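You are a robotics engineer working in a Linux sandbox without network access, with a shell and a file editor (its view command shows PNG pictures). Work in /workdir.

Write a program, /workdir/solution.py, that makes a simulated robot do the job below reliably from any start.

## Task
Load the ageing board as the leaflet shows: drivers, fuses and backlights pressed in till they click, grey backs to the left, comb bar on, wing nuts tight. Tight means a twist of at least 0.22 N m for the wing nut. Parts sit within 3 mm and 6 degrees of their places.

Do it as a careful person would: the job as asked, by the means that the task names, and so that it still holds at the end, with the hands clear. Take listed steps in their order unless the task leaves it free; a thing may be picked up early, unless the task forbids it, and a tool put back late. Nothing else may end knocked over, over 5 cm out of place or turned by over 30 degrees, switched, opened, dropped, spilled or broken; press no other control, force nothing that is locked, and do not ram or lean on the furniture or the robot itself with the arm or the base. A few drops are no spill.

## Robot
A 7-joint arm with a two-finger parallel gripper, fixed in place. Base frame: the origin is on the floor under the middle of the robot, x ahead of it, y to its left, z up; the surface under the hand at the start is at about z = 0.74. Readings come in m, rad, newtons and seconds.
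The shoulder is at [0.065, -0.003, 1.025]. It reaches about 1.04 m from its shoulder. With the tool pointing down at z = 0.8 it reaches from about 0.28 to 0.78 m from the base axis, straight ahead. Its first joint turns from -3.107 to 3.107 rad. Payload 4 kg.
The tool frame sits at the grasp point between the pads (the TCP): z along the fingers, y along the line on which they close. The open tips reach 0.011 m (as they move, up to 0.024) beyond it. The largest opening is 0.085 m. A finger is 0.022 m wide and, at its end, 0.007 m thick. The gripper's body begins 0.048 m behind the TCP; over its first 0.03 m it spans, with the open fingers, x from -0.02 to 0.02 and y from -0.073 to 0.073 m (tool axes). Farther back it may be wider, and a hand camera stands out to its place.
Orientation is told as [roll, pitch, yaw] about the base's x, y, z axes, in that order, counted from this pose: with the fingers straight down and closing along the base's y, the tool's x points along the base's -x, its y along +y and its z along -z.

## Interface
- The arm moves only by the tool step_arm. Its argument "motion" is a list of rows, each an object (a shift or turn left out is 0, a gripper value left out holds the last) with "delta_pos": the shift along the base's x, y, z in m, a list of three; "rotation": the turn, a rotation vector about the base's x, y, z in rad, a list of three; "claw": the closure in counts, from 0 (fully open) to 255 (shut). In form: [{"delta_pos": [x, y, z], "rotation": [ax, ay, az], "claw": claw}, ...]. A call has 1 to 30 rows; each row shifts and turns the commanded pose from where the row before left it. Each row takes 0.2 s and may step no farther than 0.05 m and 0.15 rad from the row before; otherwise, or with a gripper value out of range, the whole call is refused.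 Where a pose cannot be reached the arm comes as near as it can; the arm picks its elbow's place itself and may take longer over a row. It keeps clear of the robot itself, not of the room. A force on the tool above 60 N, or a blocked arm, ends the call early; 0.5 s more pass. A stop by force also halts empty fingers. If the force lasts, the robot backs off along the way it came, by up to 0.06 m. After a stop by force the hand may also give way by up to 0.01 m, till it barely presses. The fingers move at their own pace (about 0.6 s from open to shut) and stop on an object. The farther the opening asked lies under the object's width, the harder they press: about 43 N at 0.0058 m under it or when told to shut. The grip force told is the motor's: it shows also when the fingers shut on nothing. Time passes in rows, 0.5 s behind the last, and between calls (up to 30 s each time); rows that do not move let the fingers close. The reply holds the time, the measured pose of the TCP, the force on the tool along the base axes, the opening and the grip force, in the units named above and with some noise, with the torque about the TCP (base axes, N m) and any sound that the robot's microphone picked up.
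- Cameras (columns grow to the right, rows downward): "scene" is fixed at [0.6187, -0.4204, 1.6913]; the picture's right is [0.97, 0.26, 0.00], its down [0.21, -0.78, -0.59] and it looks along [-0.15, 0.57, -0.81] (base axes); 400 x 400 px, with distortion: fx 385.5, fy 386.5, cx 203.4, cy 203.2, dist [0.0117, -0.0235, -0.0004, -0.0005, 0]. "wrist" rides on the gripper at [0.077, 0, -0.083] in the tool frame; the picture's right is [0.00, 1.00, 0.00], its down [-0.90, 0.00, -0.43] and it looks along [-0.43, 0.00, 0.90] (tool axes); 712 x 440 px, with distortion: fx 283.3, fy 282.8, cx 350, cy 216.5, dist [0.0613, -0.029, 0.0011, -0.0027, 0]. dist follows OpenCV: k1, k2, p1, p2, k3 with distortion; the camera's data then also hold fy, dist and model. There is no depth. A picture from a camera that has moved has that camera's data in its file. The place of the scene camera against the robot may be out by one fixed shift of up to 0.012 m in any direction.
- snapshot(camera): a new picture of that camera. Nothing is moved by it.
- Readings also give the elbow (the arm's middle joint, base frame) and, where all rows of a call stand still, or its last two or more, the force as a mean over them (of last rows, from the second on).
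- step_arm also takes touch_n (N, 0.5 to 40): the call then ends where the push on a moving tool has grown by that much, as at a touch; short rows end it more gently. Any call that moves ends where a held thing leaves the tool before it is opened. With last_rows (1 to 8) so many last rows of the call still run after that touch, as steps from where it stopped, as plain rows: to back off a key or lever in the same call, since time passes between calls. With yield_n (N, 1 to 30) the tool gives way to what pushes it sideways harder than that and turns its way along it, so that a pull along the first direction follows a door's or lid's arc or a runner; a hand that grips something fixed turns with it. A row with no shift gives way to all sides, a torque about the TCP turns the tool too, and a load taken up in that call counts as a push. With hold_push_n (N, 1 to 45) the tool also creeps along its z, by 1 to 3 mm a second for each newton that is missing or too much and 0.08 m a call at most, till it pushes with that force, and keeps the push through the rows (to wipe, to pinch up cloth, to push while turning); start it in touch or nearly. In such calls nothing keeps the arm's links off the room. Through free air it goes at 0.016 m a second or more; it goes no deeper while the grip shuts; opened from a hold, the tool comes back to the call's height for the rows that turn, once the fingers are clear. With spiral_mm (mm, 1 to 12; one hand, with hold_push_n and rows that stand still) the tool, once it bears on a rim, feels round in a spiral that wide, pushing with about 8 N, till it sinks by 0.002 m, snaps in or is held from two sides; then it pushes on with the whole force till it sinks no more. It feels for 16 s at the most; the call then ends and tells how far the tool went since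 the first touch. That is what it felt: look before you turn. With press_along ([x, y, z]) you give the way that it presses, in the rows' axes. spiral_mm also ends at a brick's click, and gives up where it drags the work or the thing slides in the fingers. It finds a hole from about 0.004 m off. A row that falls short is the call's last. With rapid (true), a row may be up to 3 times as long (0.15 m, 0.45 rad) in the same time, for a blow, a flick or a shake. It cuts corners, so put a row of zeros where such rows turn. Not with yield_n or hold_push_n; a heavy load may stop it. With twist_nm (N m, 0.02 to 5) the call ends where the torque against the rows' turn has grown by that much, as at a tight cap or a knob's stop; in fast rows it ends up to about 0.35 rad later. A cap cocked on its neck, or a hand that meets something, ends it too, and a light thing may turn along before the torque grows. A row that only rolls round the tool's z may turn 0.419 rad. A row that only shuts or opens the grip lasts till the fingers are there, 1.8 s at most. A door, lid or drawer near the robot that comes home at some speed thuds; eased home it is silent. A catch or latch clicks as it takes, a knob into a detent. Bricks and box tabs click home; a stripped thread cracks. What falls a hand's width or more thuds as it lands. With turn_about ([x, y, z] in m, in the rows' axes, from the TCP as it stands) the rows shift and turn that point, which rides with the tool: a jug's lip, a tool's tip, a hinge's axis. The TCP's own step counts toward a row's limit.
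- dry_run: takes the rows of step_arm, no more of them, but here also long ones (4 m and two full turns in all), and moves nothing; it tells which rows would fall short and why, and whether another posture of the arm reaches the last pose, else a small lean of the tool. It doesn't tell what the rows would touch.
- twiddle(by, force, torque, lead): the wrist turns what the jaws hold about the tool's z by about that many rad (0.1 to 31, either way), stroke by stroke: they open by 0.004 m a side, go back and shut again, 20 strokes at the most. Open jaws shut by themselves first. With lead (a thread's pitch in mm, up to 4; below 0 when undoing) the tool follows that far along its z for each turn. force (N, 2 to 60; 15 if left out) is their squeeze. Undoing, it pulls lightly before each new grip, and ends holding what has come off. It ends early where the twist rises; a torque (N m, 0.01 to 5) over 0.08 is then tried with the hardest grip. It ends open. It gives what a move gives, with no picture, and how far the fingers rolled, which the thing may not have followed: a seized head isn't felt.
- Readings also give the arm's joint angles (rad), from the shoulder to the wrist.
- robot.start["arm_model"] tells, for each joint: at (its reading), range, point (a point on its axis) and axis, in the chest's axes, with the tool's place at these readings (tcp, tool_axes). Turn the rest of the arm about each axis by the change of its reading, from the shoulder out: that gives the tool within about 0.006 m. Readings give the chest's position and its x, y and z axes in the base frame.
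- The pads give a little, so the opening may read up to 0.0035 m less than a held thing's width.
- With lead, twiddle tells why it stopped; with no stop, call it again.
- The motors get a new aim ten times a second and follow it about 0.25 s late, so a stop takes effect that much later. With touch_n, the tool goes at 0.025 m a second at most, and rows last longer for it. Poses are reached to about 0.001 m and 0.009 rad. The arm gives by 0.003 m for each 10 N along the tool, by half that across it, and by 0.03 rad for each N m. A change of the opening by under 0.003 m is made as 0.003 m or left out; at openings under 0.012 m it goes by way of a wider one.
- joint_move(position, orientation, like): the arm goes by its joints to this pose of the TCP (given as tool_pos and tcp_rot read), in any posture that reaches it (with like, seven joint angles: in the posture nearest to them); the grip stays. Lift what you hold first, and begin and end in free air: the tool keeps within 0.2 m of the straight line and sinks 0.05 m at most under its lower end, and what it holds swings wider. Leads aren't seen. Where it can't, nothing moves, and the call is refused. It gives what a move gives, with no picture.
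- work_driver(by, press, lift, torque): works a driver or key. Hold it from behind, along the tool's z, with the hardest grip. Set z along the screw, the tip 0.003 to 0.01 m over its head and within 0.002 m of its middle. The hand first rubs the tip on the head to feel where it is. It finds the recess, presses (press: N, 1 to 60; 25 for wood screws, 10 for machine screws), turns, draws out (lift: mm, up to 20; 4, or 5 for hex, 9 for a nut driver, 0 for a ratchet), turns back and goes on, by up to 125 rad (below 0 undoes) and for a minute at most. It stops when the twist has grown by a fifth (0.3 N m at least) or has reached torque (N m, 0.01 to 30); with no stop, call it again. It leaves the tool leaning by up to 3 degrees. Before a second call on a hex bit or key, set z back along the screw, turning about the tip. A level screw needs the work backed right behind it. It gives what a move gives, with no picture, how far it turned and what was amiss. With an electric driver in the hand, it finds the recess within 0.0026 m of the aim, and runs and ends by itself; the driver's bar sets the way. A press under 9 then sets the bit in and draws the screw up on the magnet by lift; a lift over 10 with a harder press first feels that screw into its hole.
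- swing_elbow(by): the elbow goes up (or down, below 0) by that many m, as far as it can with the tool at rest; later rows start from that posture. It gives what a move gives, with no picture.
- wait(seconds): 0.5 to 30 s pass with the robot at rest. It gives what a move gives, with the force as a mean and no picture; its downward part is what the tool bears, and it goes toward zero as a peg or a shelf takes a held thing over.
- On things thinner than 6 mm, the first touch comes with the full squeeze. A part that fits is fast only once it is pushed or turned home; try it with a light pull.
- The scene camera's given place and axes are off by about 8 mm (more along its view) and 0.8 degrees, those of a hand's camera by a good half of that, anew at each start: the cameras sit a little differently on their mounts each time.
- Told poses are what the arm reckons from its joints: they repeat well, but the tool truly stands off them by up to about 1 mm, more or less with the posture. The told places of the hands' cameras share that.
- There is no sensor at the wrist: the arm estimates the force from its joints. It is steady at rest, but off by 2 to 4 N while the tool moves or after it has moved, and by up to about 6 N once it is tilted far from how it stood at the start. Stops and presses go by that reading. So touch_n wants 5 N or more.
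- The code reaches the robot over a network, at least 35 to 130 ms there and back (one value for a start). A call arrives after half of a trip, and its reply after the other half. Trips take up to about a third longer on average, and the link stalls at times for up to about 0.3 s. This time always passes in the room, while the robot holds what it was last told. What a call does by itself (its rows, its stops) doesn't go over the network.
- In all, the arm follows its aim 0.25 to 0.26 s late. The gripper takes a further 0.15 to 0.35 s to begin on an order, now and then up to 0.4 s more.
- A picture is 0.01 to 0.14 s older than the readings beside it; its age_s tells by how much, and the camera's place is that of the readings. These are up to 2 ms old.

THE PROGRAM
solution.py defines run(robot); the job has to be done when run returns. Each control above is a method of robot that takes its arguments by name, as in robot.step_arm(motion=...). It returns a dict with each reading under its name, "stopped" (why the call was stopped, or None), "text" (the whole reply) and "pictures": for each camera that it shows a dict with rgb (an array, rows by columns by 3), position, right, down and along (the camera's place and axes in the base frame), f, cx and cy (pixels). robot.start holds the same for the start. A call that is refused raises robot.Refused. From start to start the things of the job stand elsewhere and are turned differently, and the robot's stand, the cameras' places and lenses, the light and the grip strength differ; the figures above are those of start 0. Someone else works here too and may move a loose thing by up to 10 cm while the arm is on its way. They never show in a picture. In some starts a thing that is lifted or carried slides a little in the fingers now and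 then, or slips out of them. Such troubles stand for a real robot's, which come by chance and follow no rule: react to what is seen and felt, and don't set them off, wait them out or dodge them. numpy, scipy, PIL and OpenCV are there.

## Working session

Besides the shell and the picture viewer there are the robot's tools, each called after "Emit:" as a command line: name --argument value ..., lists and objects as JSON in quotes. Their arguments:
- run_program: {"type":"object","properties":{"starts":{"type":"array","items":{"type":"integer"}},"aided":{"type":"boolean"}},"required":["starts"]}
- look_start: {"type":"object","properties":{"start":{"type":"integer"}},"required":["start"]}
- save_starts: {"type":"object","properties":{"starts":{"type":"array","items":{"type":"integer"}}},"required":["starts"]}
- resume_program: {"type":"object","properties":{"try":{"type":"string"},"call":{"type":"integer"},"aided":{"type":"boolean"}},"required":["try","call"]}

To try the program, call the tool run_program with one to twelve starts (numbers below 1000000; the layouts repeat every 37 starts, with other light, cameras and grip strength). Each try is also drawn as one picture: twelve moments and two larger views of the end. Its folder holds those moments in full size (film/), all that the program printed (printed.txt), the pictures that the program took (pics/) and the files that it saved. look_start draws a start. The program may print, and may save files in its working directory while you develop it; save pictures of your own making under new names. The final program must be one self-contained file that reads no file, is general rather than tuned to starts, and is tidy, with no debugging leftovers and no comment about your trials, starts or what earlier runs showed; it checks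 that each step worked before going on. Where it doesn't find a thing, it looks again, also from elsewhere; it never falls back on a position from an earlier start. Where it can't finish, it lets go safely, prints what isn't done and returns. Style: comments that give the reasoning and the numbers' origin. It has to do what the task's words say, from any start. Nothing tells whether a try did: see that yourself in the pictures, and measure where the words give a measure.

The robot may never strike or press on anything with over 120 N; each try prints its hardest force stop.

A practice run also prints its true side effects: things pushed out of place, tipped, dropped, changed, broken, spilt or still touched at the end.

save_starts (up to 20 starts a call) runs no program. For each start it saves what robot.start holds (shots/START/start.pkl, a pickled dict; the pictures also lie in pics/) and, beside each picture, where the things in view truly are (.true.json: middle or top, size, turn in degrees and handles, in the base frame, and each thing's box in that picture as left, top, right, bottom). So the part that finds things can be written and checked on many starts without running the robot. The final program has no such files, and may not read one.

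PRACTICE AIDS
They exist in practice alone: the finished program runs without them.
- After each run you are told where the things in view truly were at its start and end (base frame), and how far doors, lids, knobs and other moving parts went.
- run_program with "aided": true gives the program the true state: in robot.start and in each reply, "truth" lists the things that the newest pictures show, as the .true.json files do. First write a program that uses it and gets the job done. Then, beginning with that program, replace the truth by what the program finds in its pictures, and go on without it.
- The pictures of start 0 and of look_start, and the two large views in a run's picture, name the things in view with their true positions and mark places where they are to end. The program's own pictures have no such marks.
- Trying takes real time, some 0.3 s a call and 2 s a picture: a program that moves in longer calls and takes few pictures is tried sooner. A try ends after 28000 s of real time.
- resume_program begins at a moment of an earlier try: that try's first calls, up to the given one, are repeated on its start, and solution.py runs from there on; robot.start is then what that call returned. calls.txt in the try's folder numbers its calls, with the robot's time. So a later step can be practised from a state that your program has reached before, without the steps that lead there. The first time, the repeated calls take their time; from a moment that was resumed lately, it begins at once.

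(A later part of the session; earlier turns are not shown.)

Emit:
run_program --starts '[6]' --aided true

```text
start 6: the program ran to its end; ended at 23 s after 25 calls; force stops 0; side effects: none; picture: runs/004_start6/film.png
truly, at the start (base frame, m): blue comb bar middle [0.344, -0.072, 0.747], turned -74.0 degrees; silver spacer tube middle [0.552, -0.365, 0.785], turned -90.0 degrees; silver spacer tube middle [0.552, -0.445, 0.785], turned -90.0 degrees; white plug-in backlight middle [0.47, 0.221, 0.786], turned -90.0 degrees; white plug-in backlight middle [0.545, 0.284, 0.786], turned -90.0 degrees; white plug-in backlight middle [0.395, 0.154, 0.786], turned -90.0 degrees; green plug-in backlight middle [0.395, 0.284, 0.786], turned -90.0 degrees; green plug-in backlight middle [0.545, 0.154, 0.786], turned -90.0 degrees; green plug-in backlight middle [0.47, 0.286, 0.786], turned -90.0 degrees; orange plug-in backlight middle [0.545, 0.219, 0.786], turned -90.0 degrees; orange plug-in backlight middle [0.47, 0.154, 0.786], turned -90.0 degrees; orange plug-in backlight middle [0.395, 0.219, 0.786], turned -90.0 degrees; green driver block middle [0.506, -0.323, 0.751], turned -161.0 degrees; orange driver block middle [0.609, -0.234, 0.747], turned -172.0 degrees; white driver block middle [0.287, -0.398, 0.747], turned 8.0 degrees; purple fuse middle [0.445, -0.35, 0.757], turned -90.0 degrees
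truly, at the end (base frame, m): blue comb bar middle [0.344, -0.072, 0.747], turned -74.0 degrees; silver spacer tube middle [0.552, -0.365, 0.785], turned -90.0 degrees; silver spacer tube middle [0.552, -0.445, 0.785], turned -90.0 degrees; white plug-in backlight middle [0.47, 0.221, 0.786], turned -90.0 degrees; white plug-in backlight middle [0.545, 0.284, 0.786], turned -90.0 degrees; white plug-in backlight middle [0.395, 0.154, 0.786], turned -90.0 degrees; green plug-in backlight middle [0.395, 0.284, 0.786], turned -90.0 degrees; green plug-in backlight middle [0.545, 0.154, 0.786], turned -90.0 degrees; green plug-in backlight middle [0.47, 0.286, 0.786], turned -90.0 degrees; orange plug-in backlight middle [0.545, 0.219, 0.786], turned -90.0 degrees; orange plug-in backlight middle [0.47, 0.154, 0.786], turned -90.0 degrees; orange plug-in backlight middle [0.395, 0.219, 0.786], turned -90.0 degrees; green driver block middle [0.506, -0.323, 0.751], turned -161.0 degrees; orange driver block middle [0.609, -0.234, 0.747], turned -172.0 degrees; white driver block middle [0.287, -0.398, 0.747], turned 8.0 degrees; wing nut middle [0.385, -0.311, 0.749], turned 77.0 degrees
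n
    {'name': 'blue comb bar', 'centre': [0.344, -0.072, 0.747], 'size': [0.306, 0.024, 0.014], 'yaw': -74.0, 'tilt': 0, 'foot_top_z': [0.74, 0.754]}
    {'name': 'silver spacer tube', 'centre': [0.552, -0.365, 0.785], 'size': [0.018, 0.018, 0.082], 'yaw': -90.0, 'tilt': 0, 'foot_top_z': [0.744, 0.826]}
    {'name': 'silver spacer tube', 'centre': [0.552, -0.445, 0.785], 'size': [0.018, 0.018, 0.082], 'yaw': -90.0, 'tilt': 0, 'foot_top_z': [0.744, 0.826]}
    {'name': 'white plug-in backlight', 'centre': [0.47, 0.221, 0.786], 'size': [0.003, 0.038, 0.085], 'yaw': -90.0, 'tilt': 2, 'foot_top_z': [0.744, 0.829]}
    {'name': 'white plug-in backlight', 'centre': [0.545, 0.284, 0.786], 'size': [0.003, 0.038, 0.085], 'yaw': -90.0, 'tilt': 2, 'foot_top_z': [0.744, 0.829]}
    {'name': 'white plug-in backlight', 'centre': [0.395, 0.154, 0.786], 'size': [0.003, 0.038, 0.085], 'yaw': -90.0, 'tilt': 2, 'foot_top_z': [0.744, 0.829]}
    {'name': 'green plug-in backlight', 'centre': [0.395, 0.284, 0.786], 'size': [0.003, 0.038, 0.085], 'yaw': -90.0, 'tilt': 2, 'foot_top_z': [0.744, 0.829]}
    {'name': 'green plug-in backlight', 'centre': [0.545, 0.154, 0.786], 'size': [0.003, 0.038, 0.085], 'yaw': -90.0, 'tilt': 2, 'foot_top_z': [0.744, 0.829]}
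    {'name': 'green plug-in backlight', 'centre': [0.47, 0.286, 0.786], 'size': [0.003, 0.038, 0.085], 'yaw': -90.0, 'tilt': 2, 'foot_top_z': [0.744, 0.829]}
    {'name': 'orange plug-in backlight', 'centre': [0.545, 0.219, 0.786], 'size': [0.003, 0.038, 0.085], 'yaw': -90.0, 'tilt': 2, 'foot_top_z': [0.744, 0.829]}
    {'name': 'orange plug-in backlight', 'centre': [0.47, 0.154, 0.786], 'size': [0.003, 0.038, 0.085], 'yaw': -90.0, 'tilt': 2, 'foot_top_z': [0.744, 0.829]}
    {'name': 'orange plug-in backlight', 'centre': [0.395, 0.219, 0.786], 'size': [0.003, 0.038, 0.085], 'yaw': -90.0, 'tilt': 2, 'foot_top_z': [0.744, 0.829]}
    {'name': 'green driver block', 'centre': [0.506, -0.323, 0.751], 'size': [0.024, 0.014, 0.03], 'yaw': -161.0, 'tilt': 90, 'foot_top_z': [0.744, 0.758]}
    {'name': 'orange driver block', 'centre': [0.609, -0.234, 0.747], 'size': [0.024, 0.014, 0.03], 'yaw': -172.0, 'tilt': 90, 'foot_top_z': [0.74, 0.754]}
    {'name': 'white driver block', 'centre': [0.287, -0.398, 0.747], 'size': [0.024, 0.014, 0.03], 'yaw': 8.0, 'tilt': 90, 'foot_top_z': [0.74, 0.754]}
    {'name': 'wing nut', 'centre': [0.385, -0.311, 0.749], 'size': [0.038, 0.016, 0.02], 'yaw': 77.0, 'tilt': 82, 'foot_top_z': [0.733, 0.765]}
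```

```bash
cd /workdir && ls -R runs/004_start6 | head -80; cat runs/004_start6/calls.txt; grep -v "^    {" runs/004_start6/printed.txt | head -60
```

```text
runs/004_start6:
calls.txt
film
film.png
pics
printed.txt
solution.py

runs/004_start6/film:
00_0s.png
01_0s.png
02_6s.png
03_6s.png
04_6s.png
05_13s.png
06_13s.png
07_20s.png
08_20s.png
09_20s.png
10_23s.png
11_23s.png

runs/004_start6/pics:
000_scene.json
000_scene.png
000_wrist.json
000_wrist.png
002_wrist.json
002_wrist.png
004_wrist.json
004_wrist.png
006_wrist.json
006_wrist.png
009_wrist.json
009_wrist.png
011_wrist.json
011_wrist.png
013_wrist.json
013_wrist.png
015_wrist.json
015_wrist.png
018_wrist.json
018_wrist.png
020_wrist.json
020_wrist.png
022_wrist.json
022_wrist.png
024_wrist.json
024_wrist.png
028_wrist.json
028_wrist.png
1 1.6 s step_arm
2 1.7 s snapshot
3 3.3 s step_arm
4 3.5 s snapshot
5 4.7 s step_arm
6 4.8 s snapshot
7 6.3 s step_arm
8 6.4 s snapshot
9 8.1 s step_arm
10 8.2 s snapshot
11 9.5 s step_arm
12 9.6 s snapshot
13 10.9 s step_arm
14 11.0 s snapshot
15 13.0 s step_arm
16 13.2 s snapshot
17 14.2 s step_arm
18 14.3 s snapshot
19 16.4 s step_arm
20 16.5 s snapshot
21 17.6 s step_arm
22 17.7 s snapshot
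23 19.7 s step_arm
24 23.2 s step_arm
25 23.3 s snapshot
time_s: 1.6
tool_pos: [0.4194, -0.0998, 1.0502]
tcp_rot: [-0.005, -0.002, 0.002]
contact_force: [-0.9, -2.3, 1.6]
wrist_torque: [0.46, -0.12, 0.04]
width: 0.0853
grasp_force: 0.0
joint angles: [-0.024, 0.161, 0.293, 1.674, -0.044, 1.311, -2.815]
elbow: [0.129, -0.0071, 1.44]
joints allow a turn about the tool's z of: [0.175, -5.934]
chest position: [0.0002, -0.0, 1.0246]
chest axes: [[1.0, 0.0, 0.0], [0.0, 1.0, 0.0], [0.0, 0.0, 1.0]]
['stopped', 'text', 'time_s', 'tool_pos', 'tcp_rot', 'contact_force', 'wrist_torque', 'width', 'grasp_force', 'joint angles', 'elbow', "joints allow a turn about the tool's z of", 'chest position', 'chest axes', 'truth', 'pictures'] []
taken
time_s: 3.3
tool_pos: [0.5911, -0.1007, 1.0107]
tcp_rot: [0.002, -0.173, -0.002]
contact_force: [-1.9, 1.1, 1.6]
wrist_torque: [-0.04, -0.23, -0.11]
width: 0.0853
grasp_force: 0.1
joint angles: [-0.058, 0.459, 0.243, 1.398, -0.171, 1.133, -2.815]
elbow: [0.2472, -0.0159, 1.4008]
joints allow a turn about the tool's z of: [0.873, -6.283]
chest position: [0.0002, -0.0, 1.0246]
chest axes: [[1.0, 0.0, 0.0], [0.0, 1.0, 0.0], [0.0, 0.0, 1.0]]
['stopped', 'text', 'time_s', 'tool_pos', 'tcp_rot', 'contact_force', 'wrist_torque', 'width', 'grasp_force', 'joint angles', 'elbow', "joints allow a turn about the tool's z of", 'chest position', 'chest axes', 'truth', 'pictures'] []
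taken
time_s: 4.7
tool_pos: [0.6501, -0.0194, 1.0227]
tcp_rot: [0.0, -0.173, -0.002]
contact_force: [-1.4, -1.9, 0.1]
wrist_torque: [0.3, -0.17, -0.04]
width: 0.0853
grasp_force: 0.0
joint angles: [0.096, 0.571, 0.25, 1.173, -0.161, 1.241, -3.0]
elbow: [0.288, 0.0158, 1.3781]
joints allow a turn about the tool's z of: [0.175, -6.283]
chest position: [0.0002, -0.0, 1.0246]
chest axes: [[1.0, 0.0, 0.0], [0.0, 1.0, 0.0], [0.0, 0.0, 1.0]]
['stopped', 'text', 'time_s', 'tool_pos', 'tcp_rot', 'contact_force', 'wrist_torque', 'width', 'grasp_force', 'joint angles', 'elbow', "joints allow a turn about the tool's z of", 'chest position', 'chest axes', 'truth', 'pictures'] []
taken
time_s: 6.3
tool_pos: [0.6497, -0.1797, 1.0213]
tcp_rot: [0.007, -0.174, 0.0]
contact_force: [-0.4, -0.1, -0.2]
wrist_torque: [0.13, -0.04, -0.07]
width: 0.0853
grasp_force: 0.1
joint angles: [-0.204, 0.648, 0.262, 1.044, -0.239, 1.311, -2.695]
elbow: [0.3088, -0.0571, 1.3589]
joints allow a turn about the tool's z of: [0.524, -6.283]
chest position: [0.0002, 0.0001, 1.0246]
chest axes: [[1.0, 0.0, 0.0], [0.0, 1.0, -0.0001], [0.0, 0.0001, 1.0]]
['stopped', 'text', 'time_s', 'tool_pos', 'tcp_rot', 'contact_force', 'wrist_torque', 'width', 'grasp_force', 'joint angles', 'elbow', "joints allow a turn about the tool's z of", 'chest position', 'chest axes', 'truth', 'pictures'] []
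taken
time_s: 8.1
tool_pos: [0.6196, -0.0017, 0.9615]
tcp_rot: [-0.009, -0.18, 0.0]
contact_force: [-0.6, -1.5, -0.6]
```

```bash
cd /workdir && cat > up.py <<'EOF'
import sys,cv2,numpy as np
# up.py out scale [rot] files...
out=sys.argv[1]; s=float(sys.argv[2]); fs=sys.argv[3:]
rot=False; cols=2; crop=None
while fs and fs[0].startswith('-'):
    a=fs.pop(0)
    if a=='-r': rot=True
    elif a.startswith('-c'): cols=int(a[2:])
    elif a.startswith('-b'): crop=[int(x) for x in a[2:].split(',')]
ims=[]
for f in fs:
    i=cv2.imread(f)
    if crop: i=i[crop[1]:crop[3],crop[0]:crop[2]]
    if rot: i=cv2.rotate(i,cv2.ROTATE_180)
    i=cv2.resize(i,None,fx=s,fy=s,interpolation=cv2.INTER_CUBIC if s>=1 else cv2.INTER_AREA)
    if len(fs)>1: cv2.putText(i,f.split('/')[-1][:-4],(4,16),0,0.55,(0,255,255),1)
    ims.append(i)
cols=min(cols,len(ims))
h=max(i.shape[0] for i in ims); w=max(i.shape[1] for i in ims)
ims=[cv2.copyMakeBorder(i,0,h-i.shape[0],0,w-i.shape[1],0) for i in ims]
while len(ims)%cols: ims.append(np.zeros_like(ims[0]))
cv2.imwrite(out,np.vstack([np.hstack(ims[i:i+cols]) for i in range(0,len(ims),cols)]))
EOF
P=runs/004_start6/pics; python3 up.py v/a.png 2.4 -r $P/004_wrist.png;  python3 up.py v/b.png 1.3 -r $P/006_wrist.png $P/009_wrist.png $P/011_wrist.png $P/015_wrist.png
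```

```text
(no output)
```

View /workdir/v/a.png

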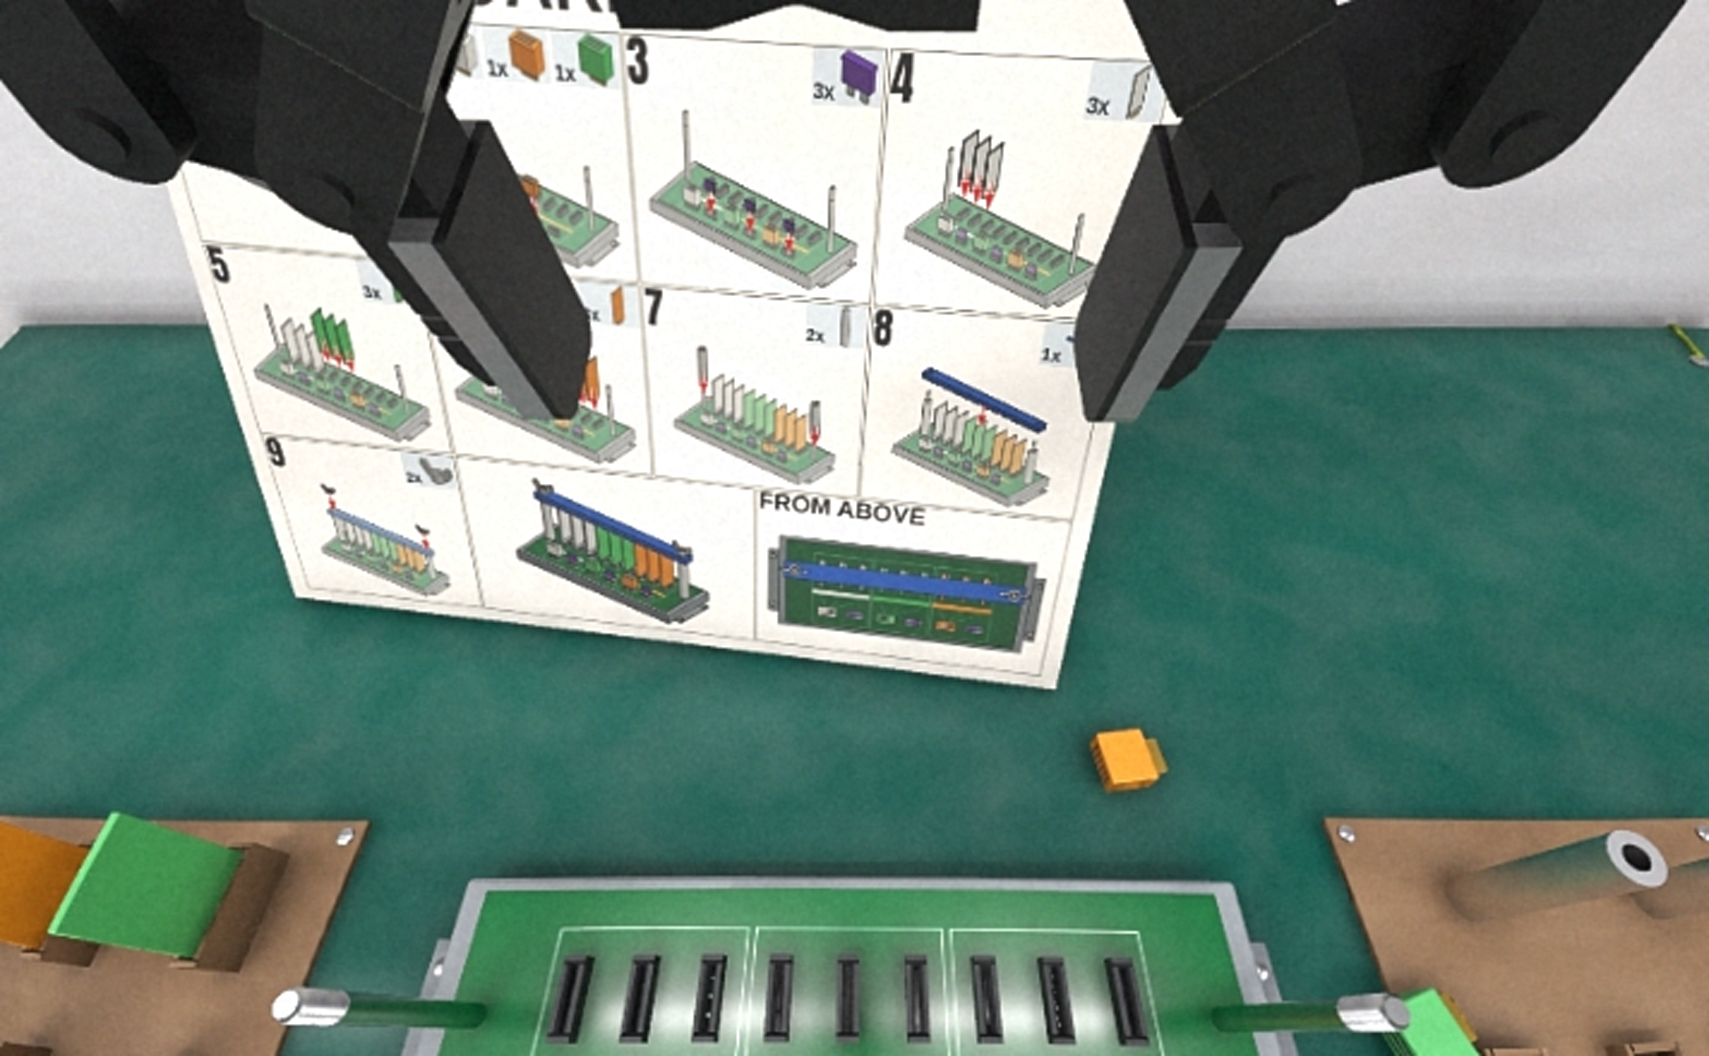

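View /workdir/v/b.png

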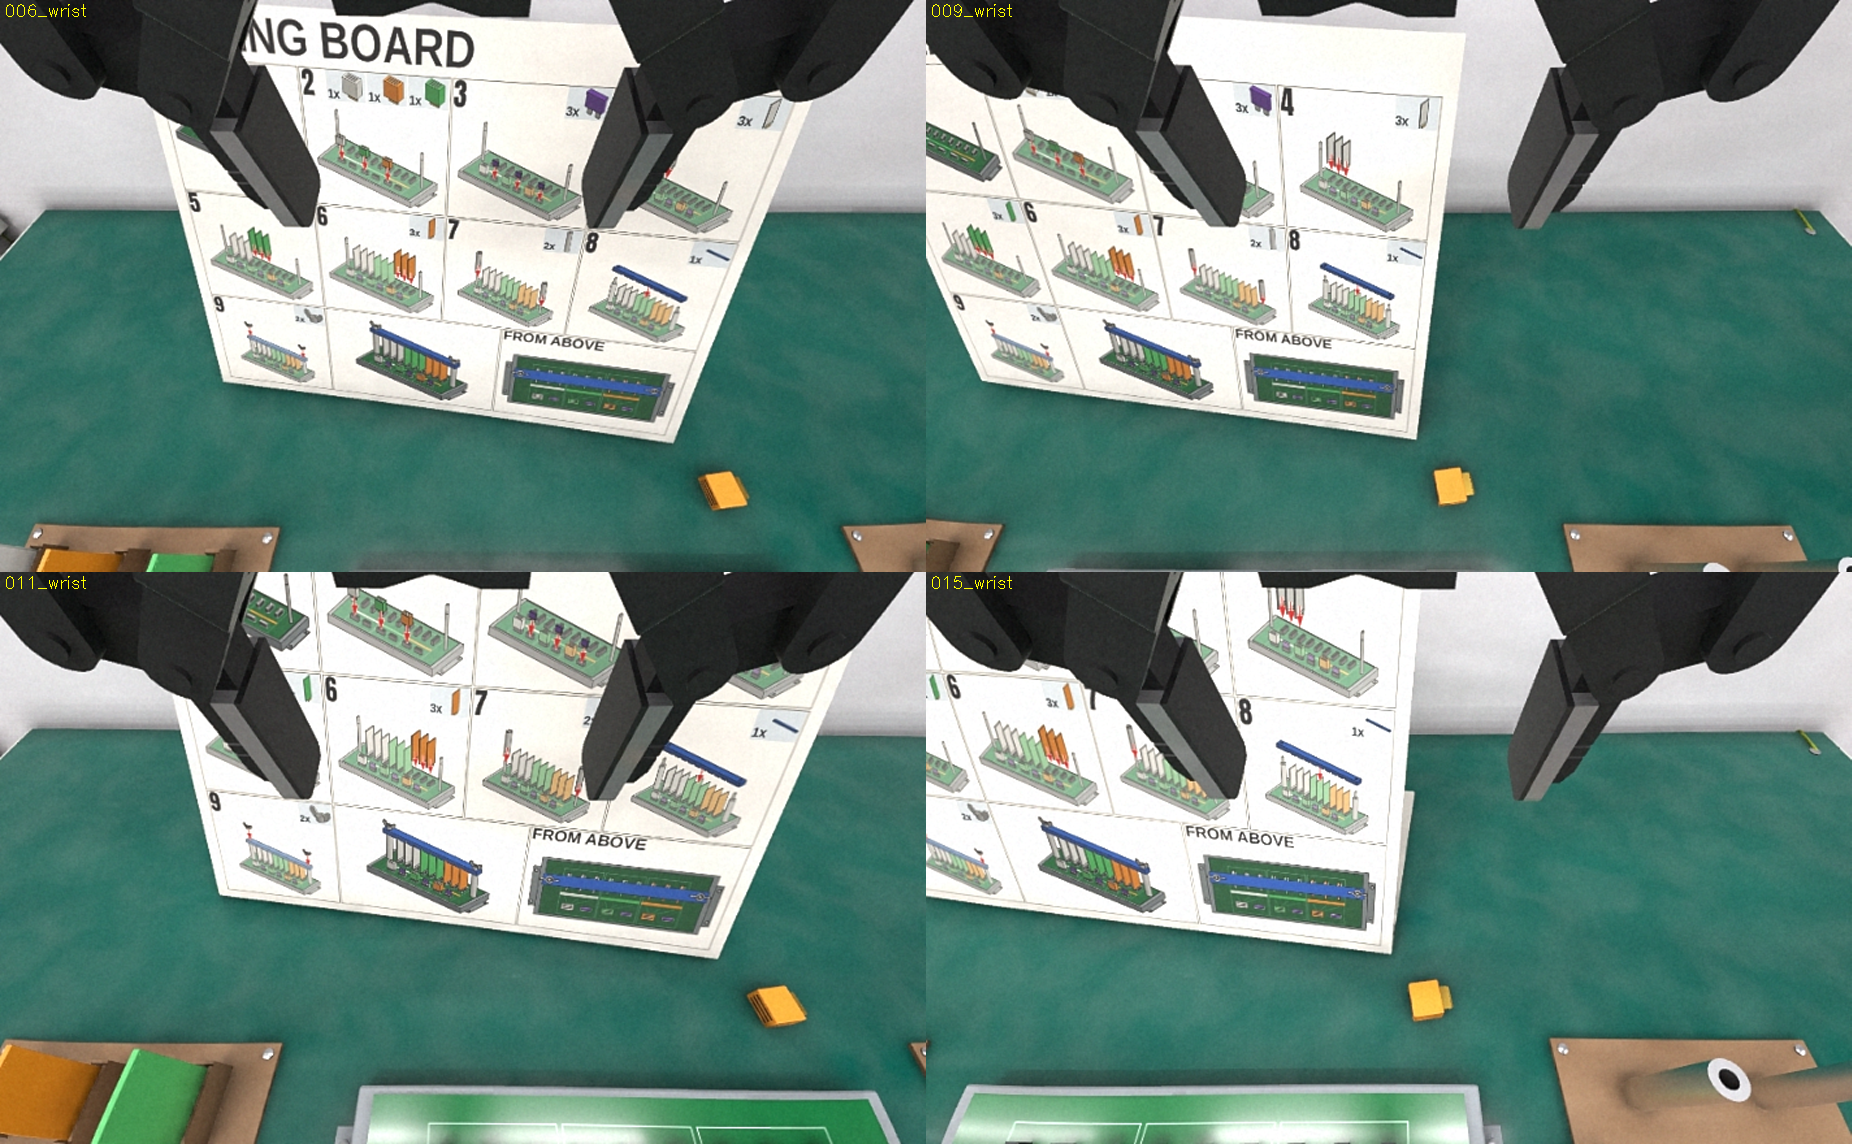

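```bash
cd /workdir && P=runs/004_start6/pics; python3 up.py v/a.png 2.4 -r $P/020_wrist.png;  python3 up.py v/b.png 2.4 -r $P/024_wrist.png; python3 up.py v/c.png 1.3 -r $P/018_wrist.png $P/022_wrist.png $P/028_wrist.png $P/002_wrist.png
```

```text
(no output)
```

View /workdir/v/a.png

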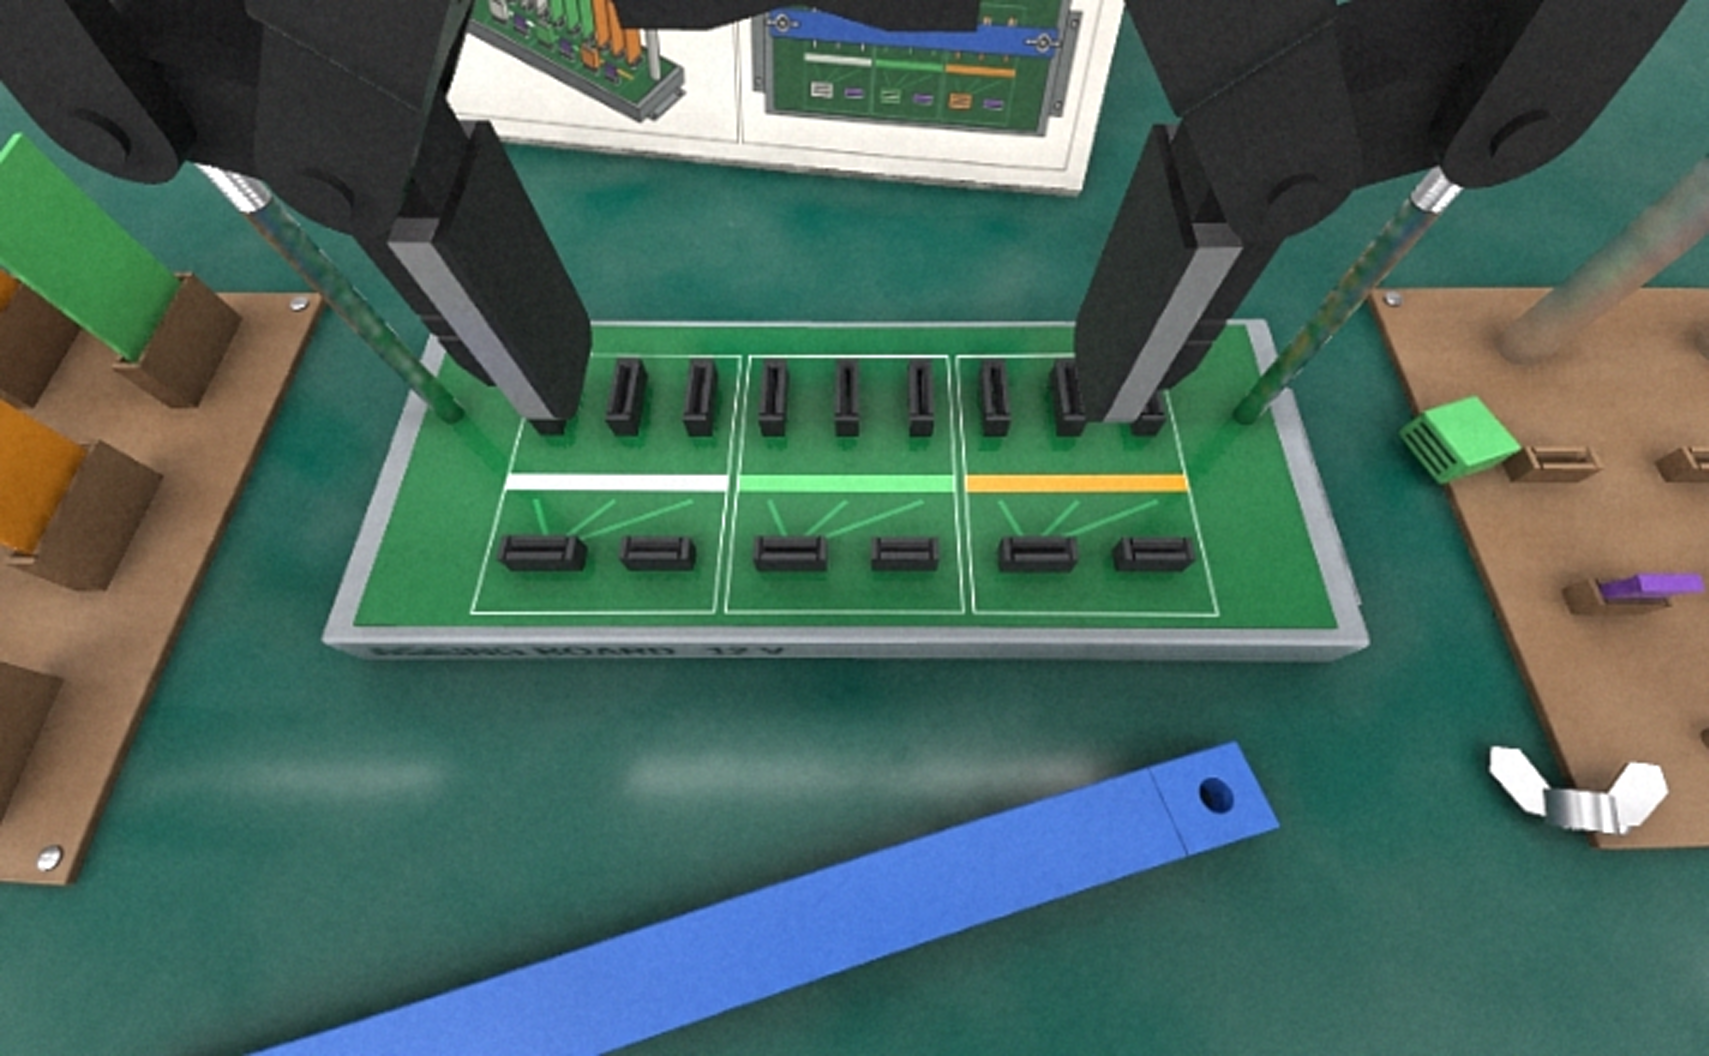

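View /workdir/v/b.png

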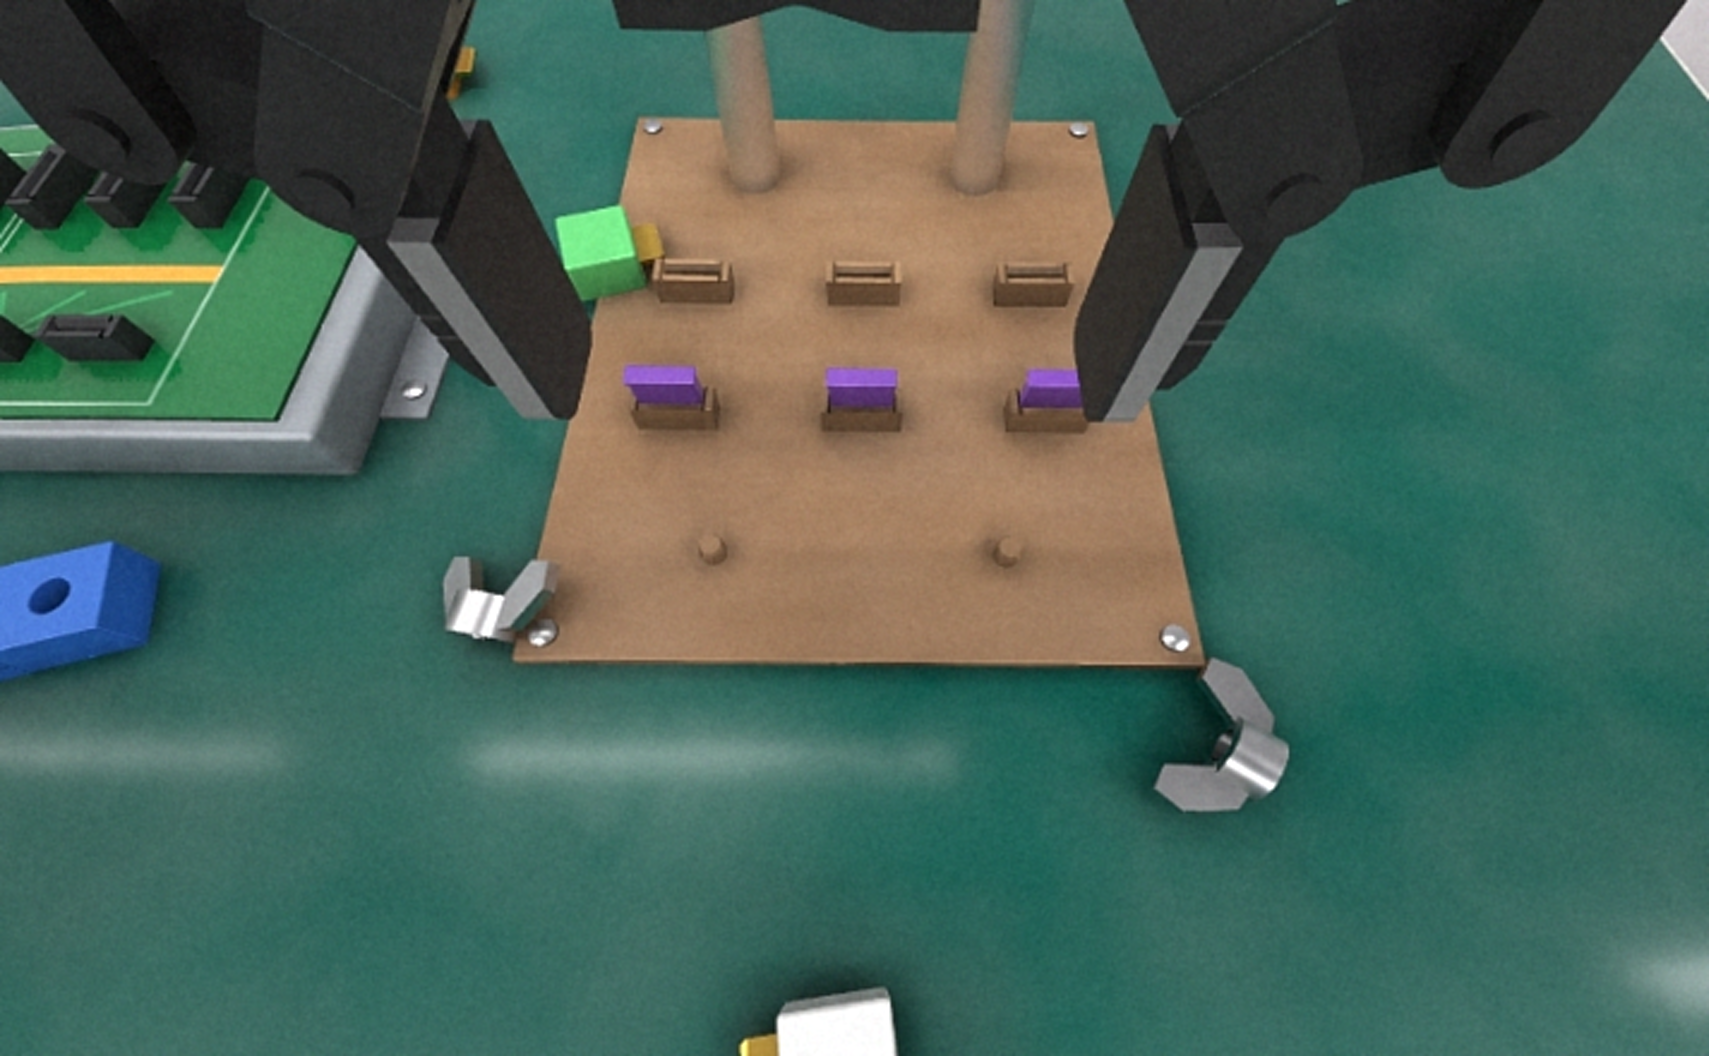

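View /workdir/v/c.png

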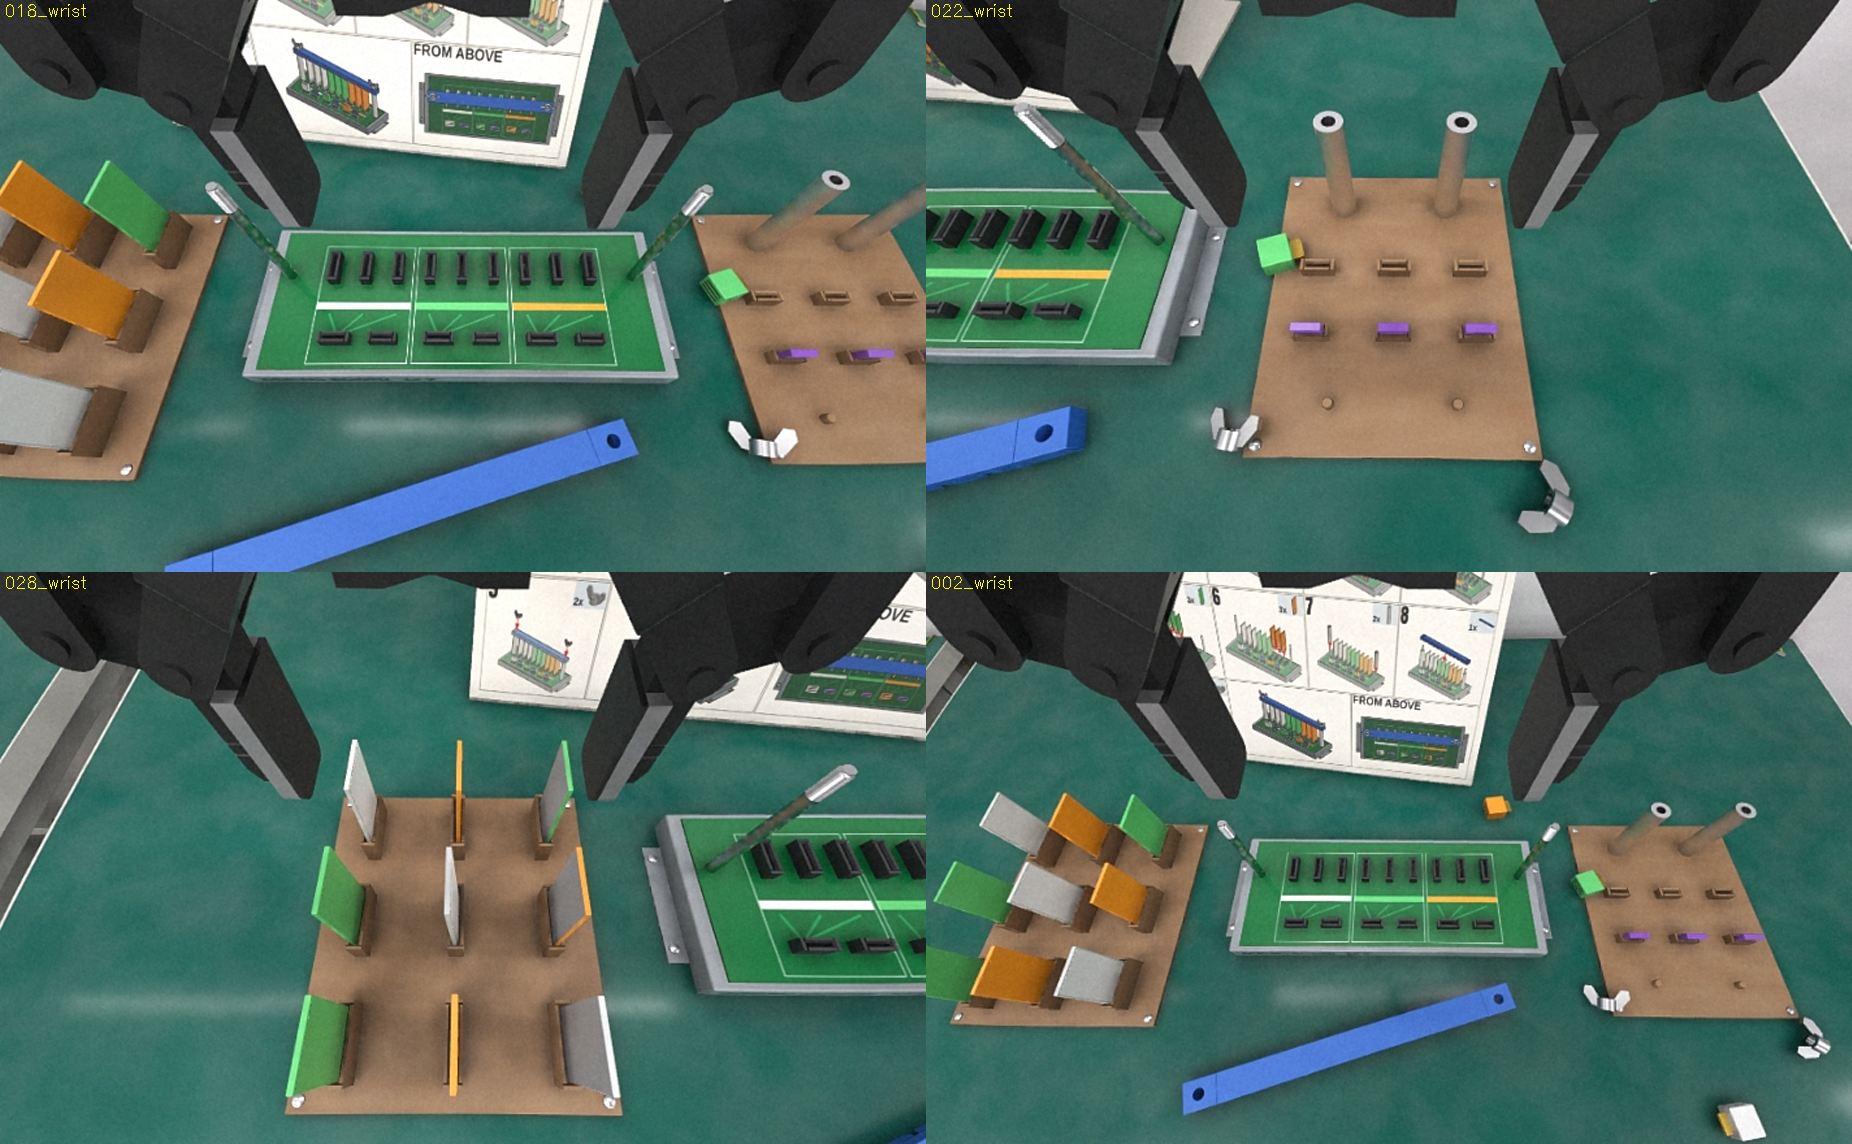

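View /workdir/runs/004_start6/film.png

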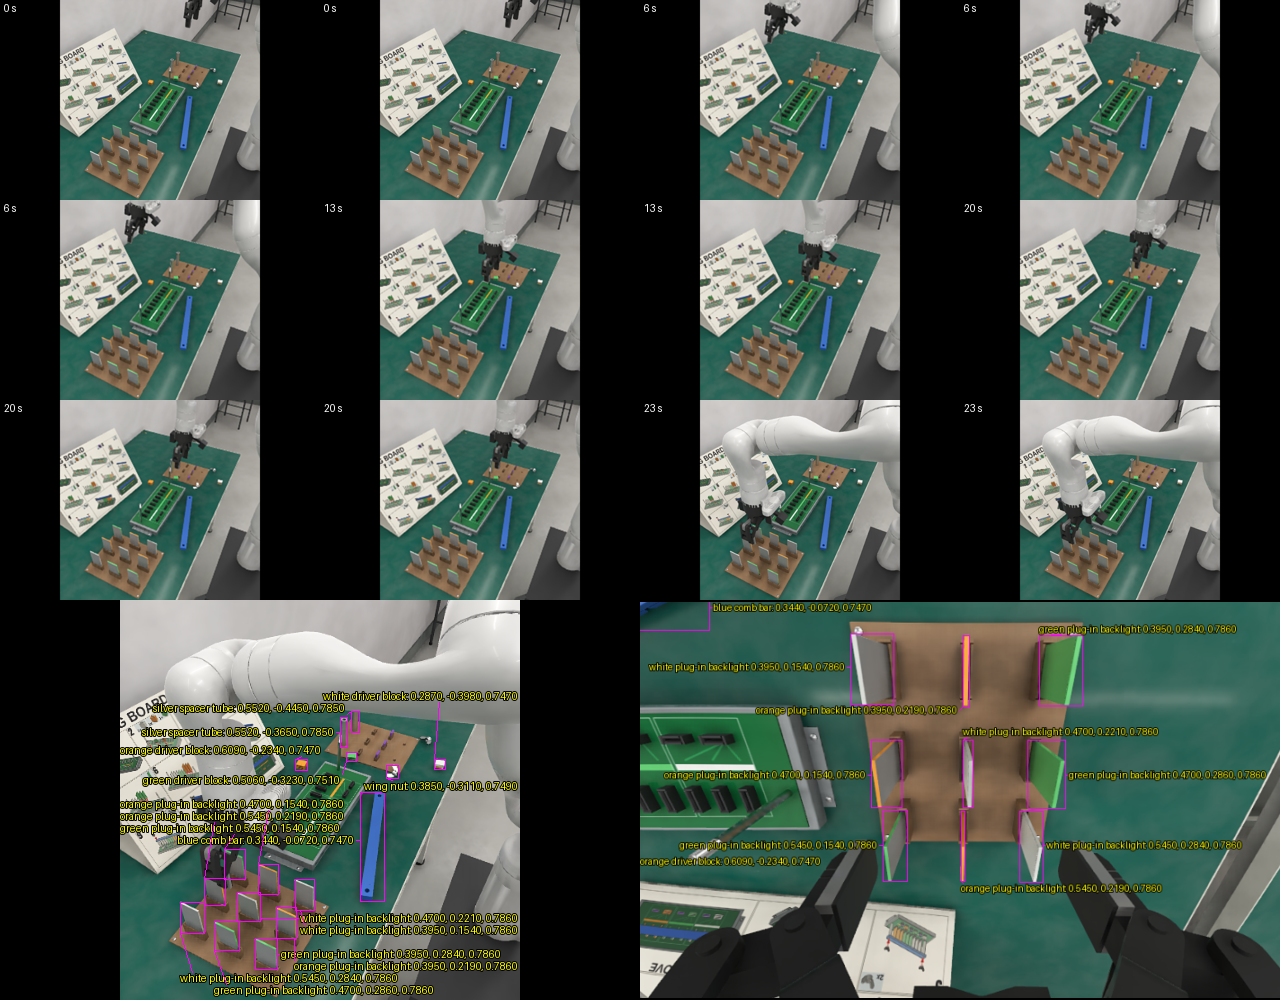

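```bash
mkdir -p /workdir/src /workdir/exp && cd /workdir
cat > exp/lib0.py <<'EOF'
import numpy as np, pickle
from scipy.spatial.transform import Rotation as Rot
R0=np.diag([-1.,1,-1]); UP=np.array([0,0,1.])
CAM=np.array([0.077,0,-0.083])
def rv(v): return Rot.from_rotvec(v).as_matrix()
def ori(side_deg, lean_deg=0):
    a=np.radians(side_deg); x=np.array([np.cos(a),np.sin(a),0]); z=-UP; y=np.cross(z,x)
    return rv(y*np.radians(lean_deg))@np.column_stack([x,y,z])   # lean>0: fingers swing toward camera side, camera on top
class A:
    def __init__(s,robot):
        s.robot=robot; s.r=robot.start; s.m=robot.start.get('arm_model'); s.log=[]
        s.cmd=s.pose()
    def pose(s): return np.array(s.r['tool_pos']), Rot.from_euler('xyz',s.r['tcp_rot']).as_matrix()@R0
    def rep(s,tag,p=None,R=None):
        r=s.r; q,Q=s.pose(); e=''
        if p is not None: e='err %s %s'%(np.round((q-p)*1e3,1),np.round(Rot.from_matrix(Q@R.T).as_rotvec()*1e3,0))
        print(tag,r['time_s'],r['tool_pos'],e,'F',r['contact_force'],'T',r['wrist_torque'],'w',r['width'],r['grasp_force'],'q',r['joint angles'],r['stopped'])
    def go(s,p,R,claw=None,step=0.045,extra=0,frm='cmd',**kw):
        p0,Ra=s.cmd if frm=='cmd' else s.pose()
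        p=np.array(p,float); d=p-p0; w=Rot.from_matrix(R@Ra.T).as_rotvec()
        n=int(max(1,np.ceil(np.linalg.norm(d)/step),np.ceil(np.linalg.norm(w)/0.14)))
        row={'delta_pos':list(d/n),'rotation':list(w/n)}
        if claw is not None: row['claw']=claw
        s.r=s.robot.step_arm(motion=[row]*n+[{'delta_pos':[0,0,0]}]*extra,**kw); s.cmd=(p,R); s.rep('go',p,R)
        return s.r
    def jm(s,p,R,like=None):
        kw={} if like is None else {'like':list(like)}
        s.r=s.robot.joint_move(position=list(map(float,p)),orientation=list(Rot.from_matrix(R@R0).as_euler('xyz')),**kw); s.cmd=(np.array(p,float),R); s.rep('jm',np.array(p),R)
    def wait(s,t):
        s.r=s.robot.wait(seconds=t); s.rep('wait',*s.cmd)
    def snap(s,tag='',cam='wrist'):
        r=s.robot.snapshot(camera=cam); s.log.append((tag,r['pictures'][cam],dict((k,v) for k,v in s.r.items() if k not in('pictures','truth')),r.get('truth')))
        if len(s.log)==1: print(r.keys(), r['text'])
    def save(s): pickle.dump(s.log,open('log.pkl','wb'))
EOF
cat > exp/e2.py <<'EOF'
def run(robot):
    a=A(robot)
    a.jm([0.45,-0.1,1.0],ori(0),[0.2,0.3,0,1.6,0,1.2,0])
    a.wait(0.5); a.wait(1)
    R=ori(0)
    a.go([0.44,-0.1,0.93],R); a.wait(0.5); a.go([0.44,-0.1,0.93],R); 
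    for i in range(4): a.go([0.44+0.0003*(i+1),-0.1,0.93],R)
    a.snap('b')
    def view(c,side,lean=0,tag='b',claw=None):
        R=ori(side,lean); a.go(np.array(c)-R@CAM,R,extra=2,claw=claw); a.snap(tag)
    view([0.50,-0.1,0.96],0,20)
    view([0.50,-0.17,0.93],0,15)
    view([0.50,-0.03,0.93],0,15)
    view([0.48,-0.03,1.0],70,0)
    view([0.44,-0.02,1.0],130,0)
    view([0.48,-0.1,1.02],0,0)
    view([0.48,-0.17,1.0],-70,0)
    view([0.44,-0.18,1.0],-130,0)
    view([0.48,-0.1,1.02],0,0)
    view([0.54,-0.1,0.90],0,0)
    view([0.50,-0.1,0.885],0,0)
    view([0.52,-0.1,1.02],0,0)
    view([0.52,-0.40,1.0],0,10,'p')
    view([0.47,-0.40,0.90],0,10,'p')
    view([0.43,-0.48,0.86],0,10,'p')
    view([0.42,-0.31,0.86],0,10,'p')
    view([0.42,-0.36,0.98],0,0,'p')
    view([0.47,-0.33,0.98],70,0,'p')
    view([0.47,-0.48,0.98],-70,0,'p')
    view([0.47,-0.46,0.94],-90,0,'p')
    view([0.47,-0.2,1.05],0,0,'b')
    view([0.52,0.22,1.02],0,10,'r')
    view([0.48,0.28,1.0],80,10,'r')
    view([0.48,0.14,1.0],-60,10,'r')
    view([0.40,0.0,1.02],0,10,'bar')
    p,R=a.cmd
    for c in (60,120,180,215,240,255):
        a.go(p,R,claw=c); a.snap('claw%d'%c)
    a.snap('s','scene')
    a.save()
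EOF
cat exp/lib0.py exp/e2.py > solution.py
```

```text
(no output)
```

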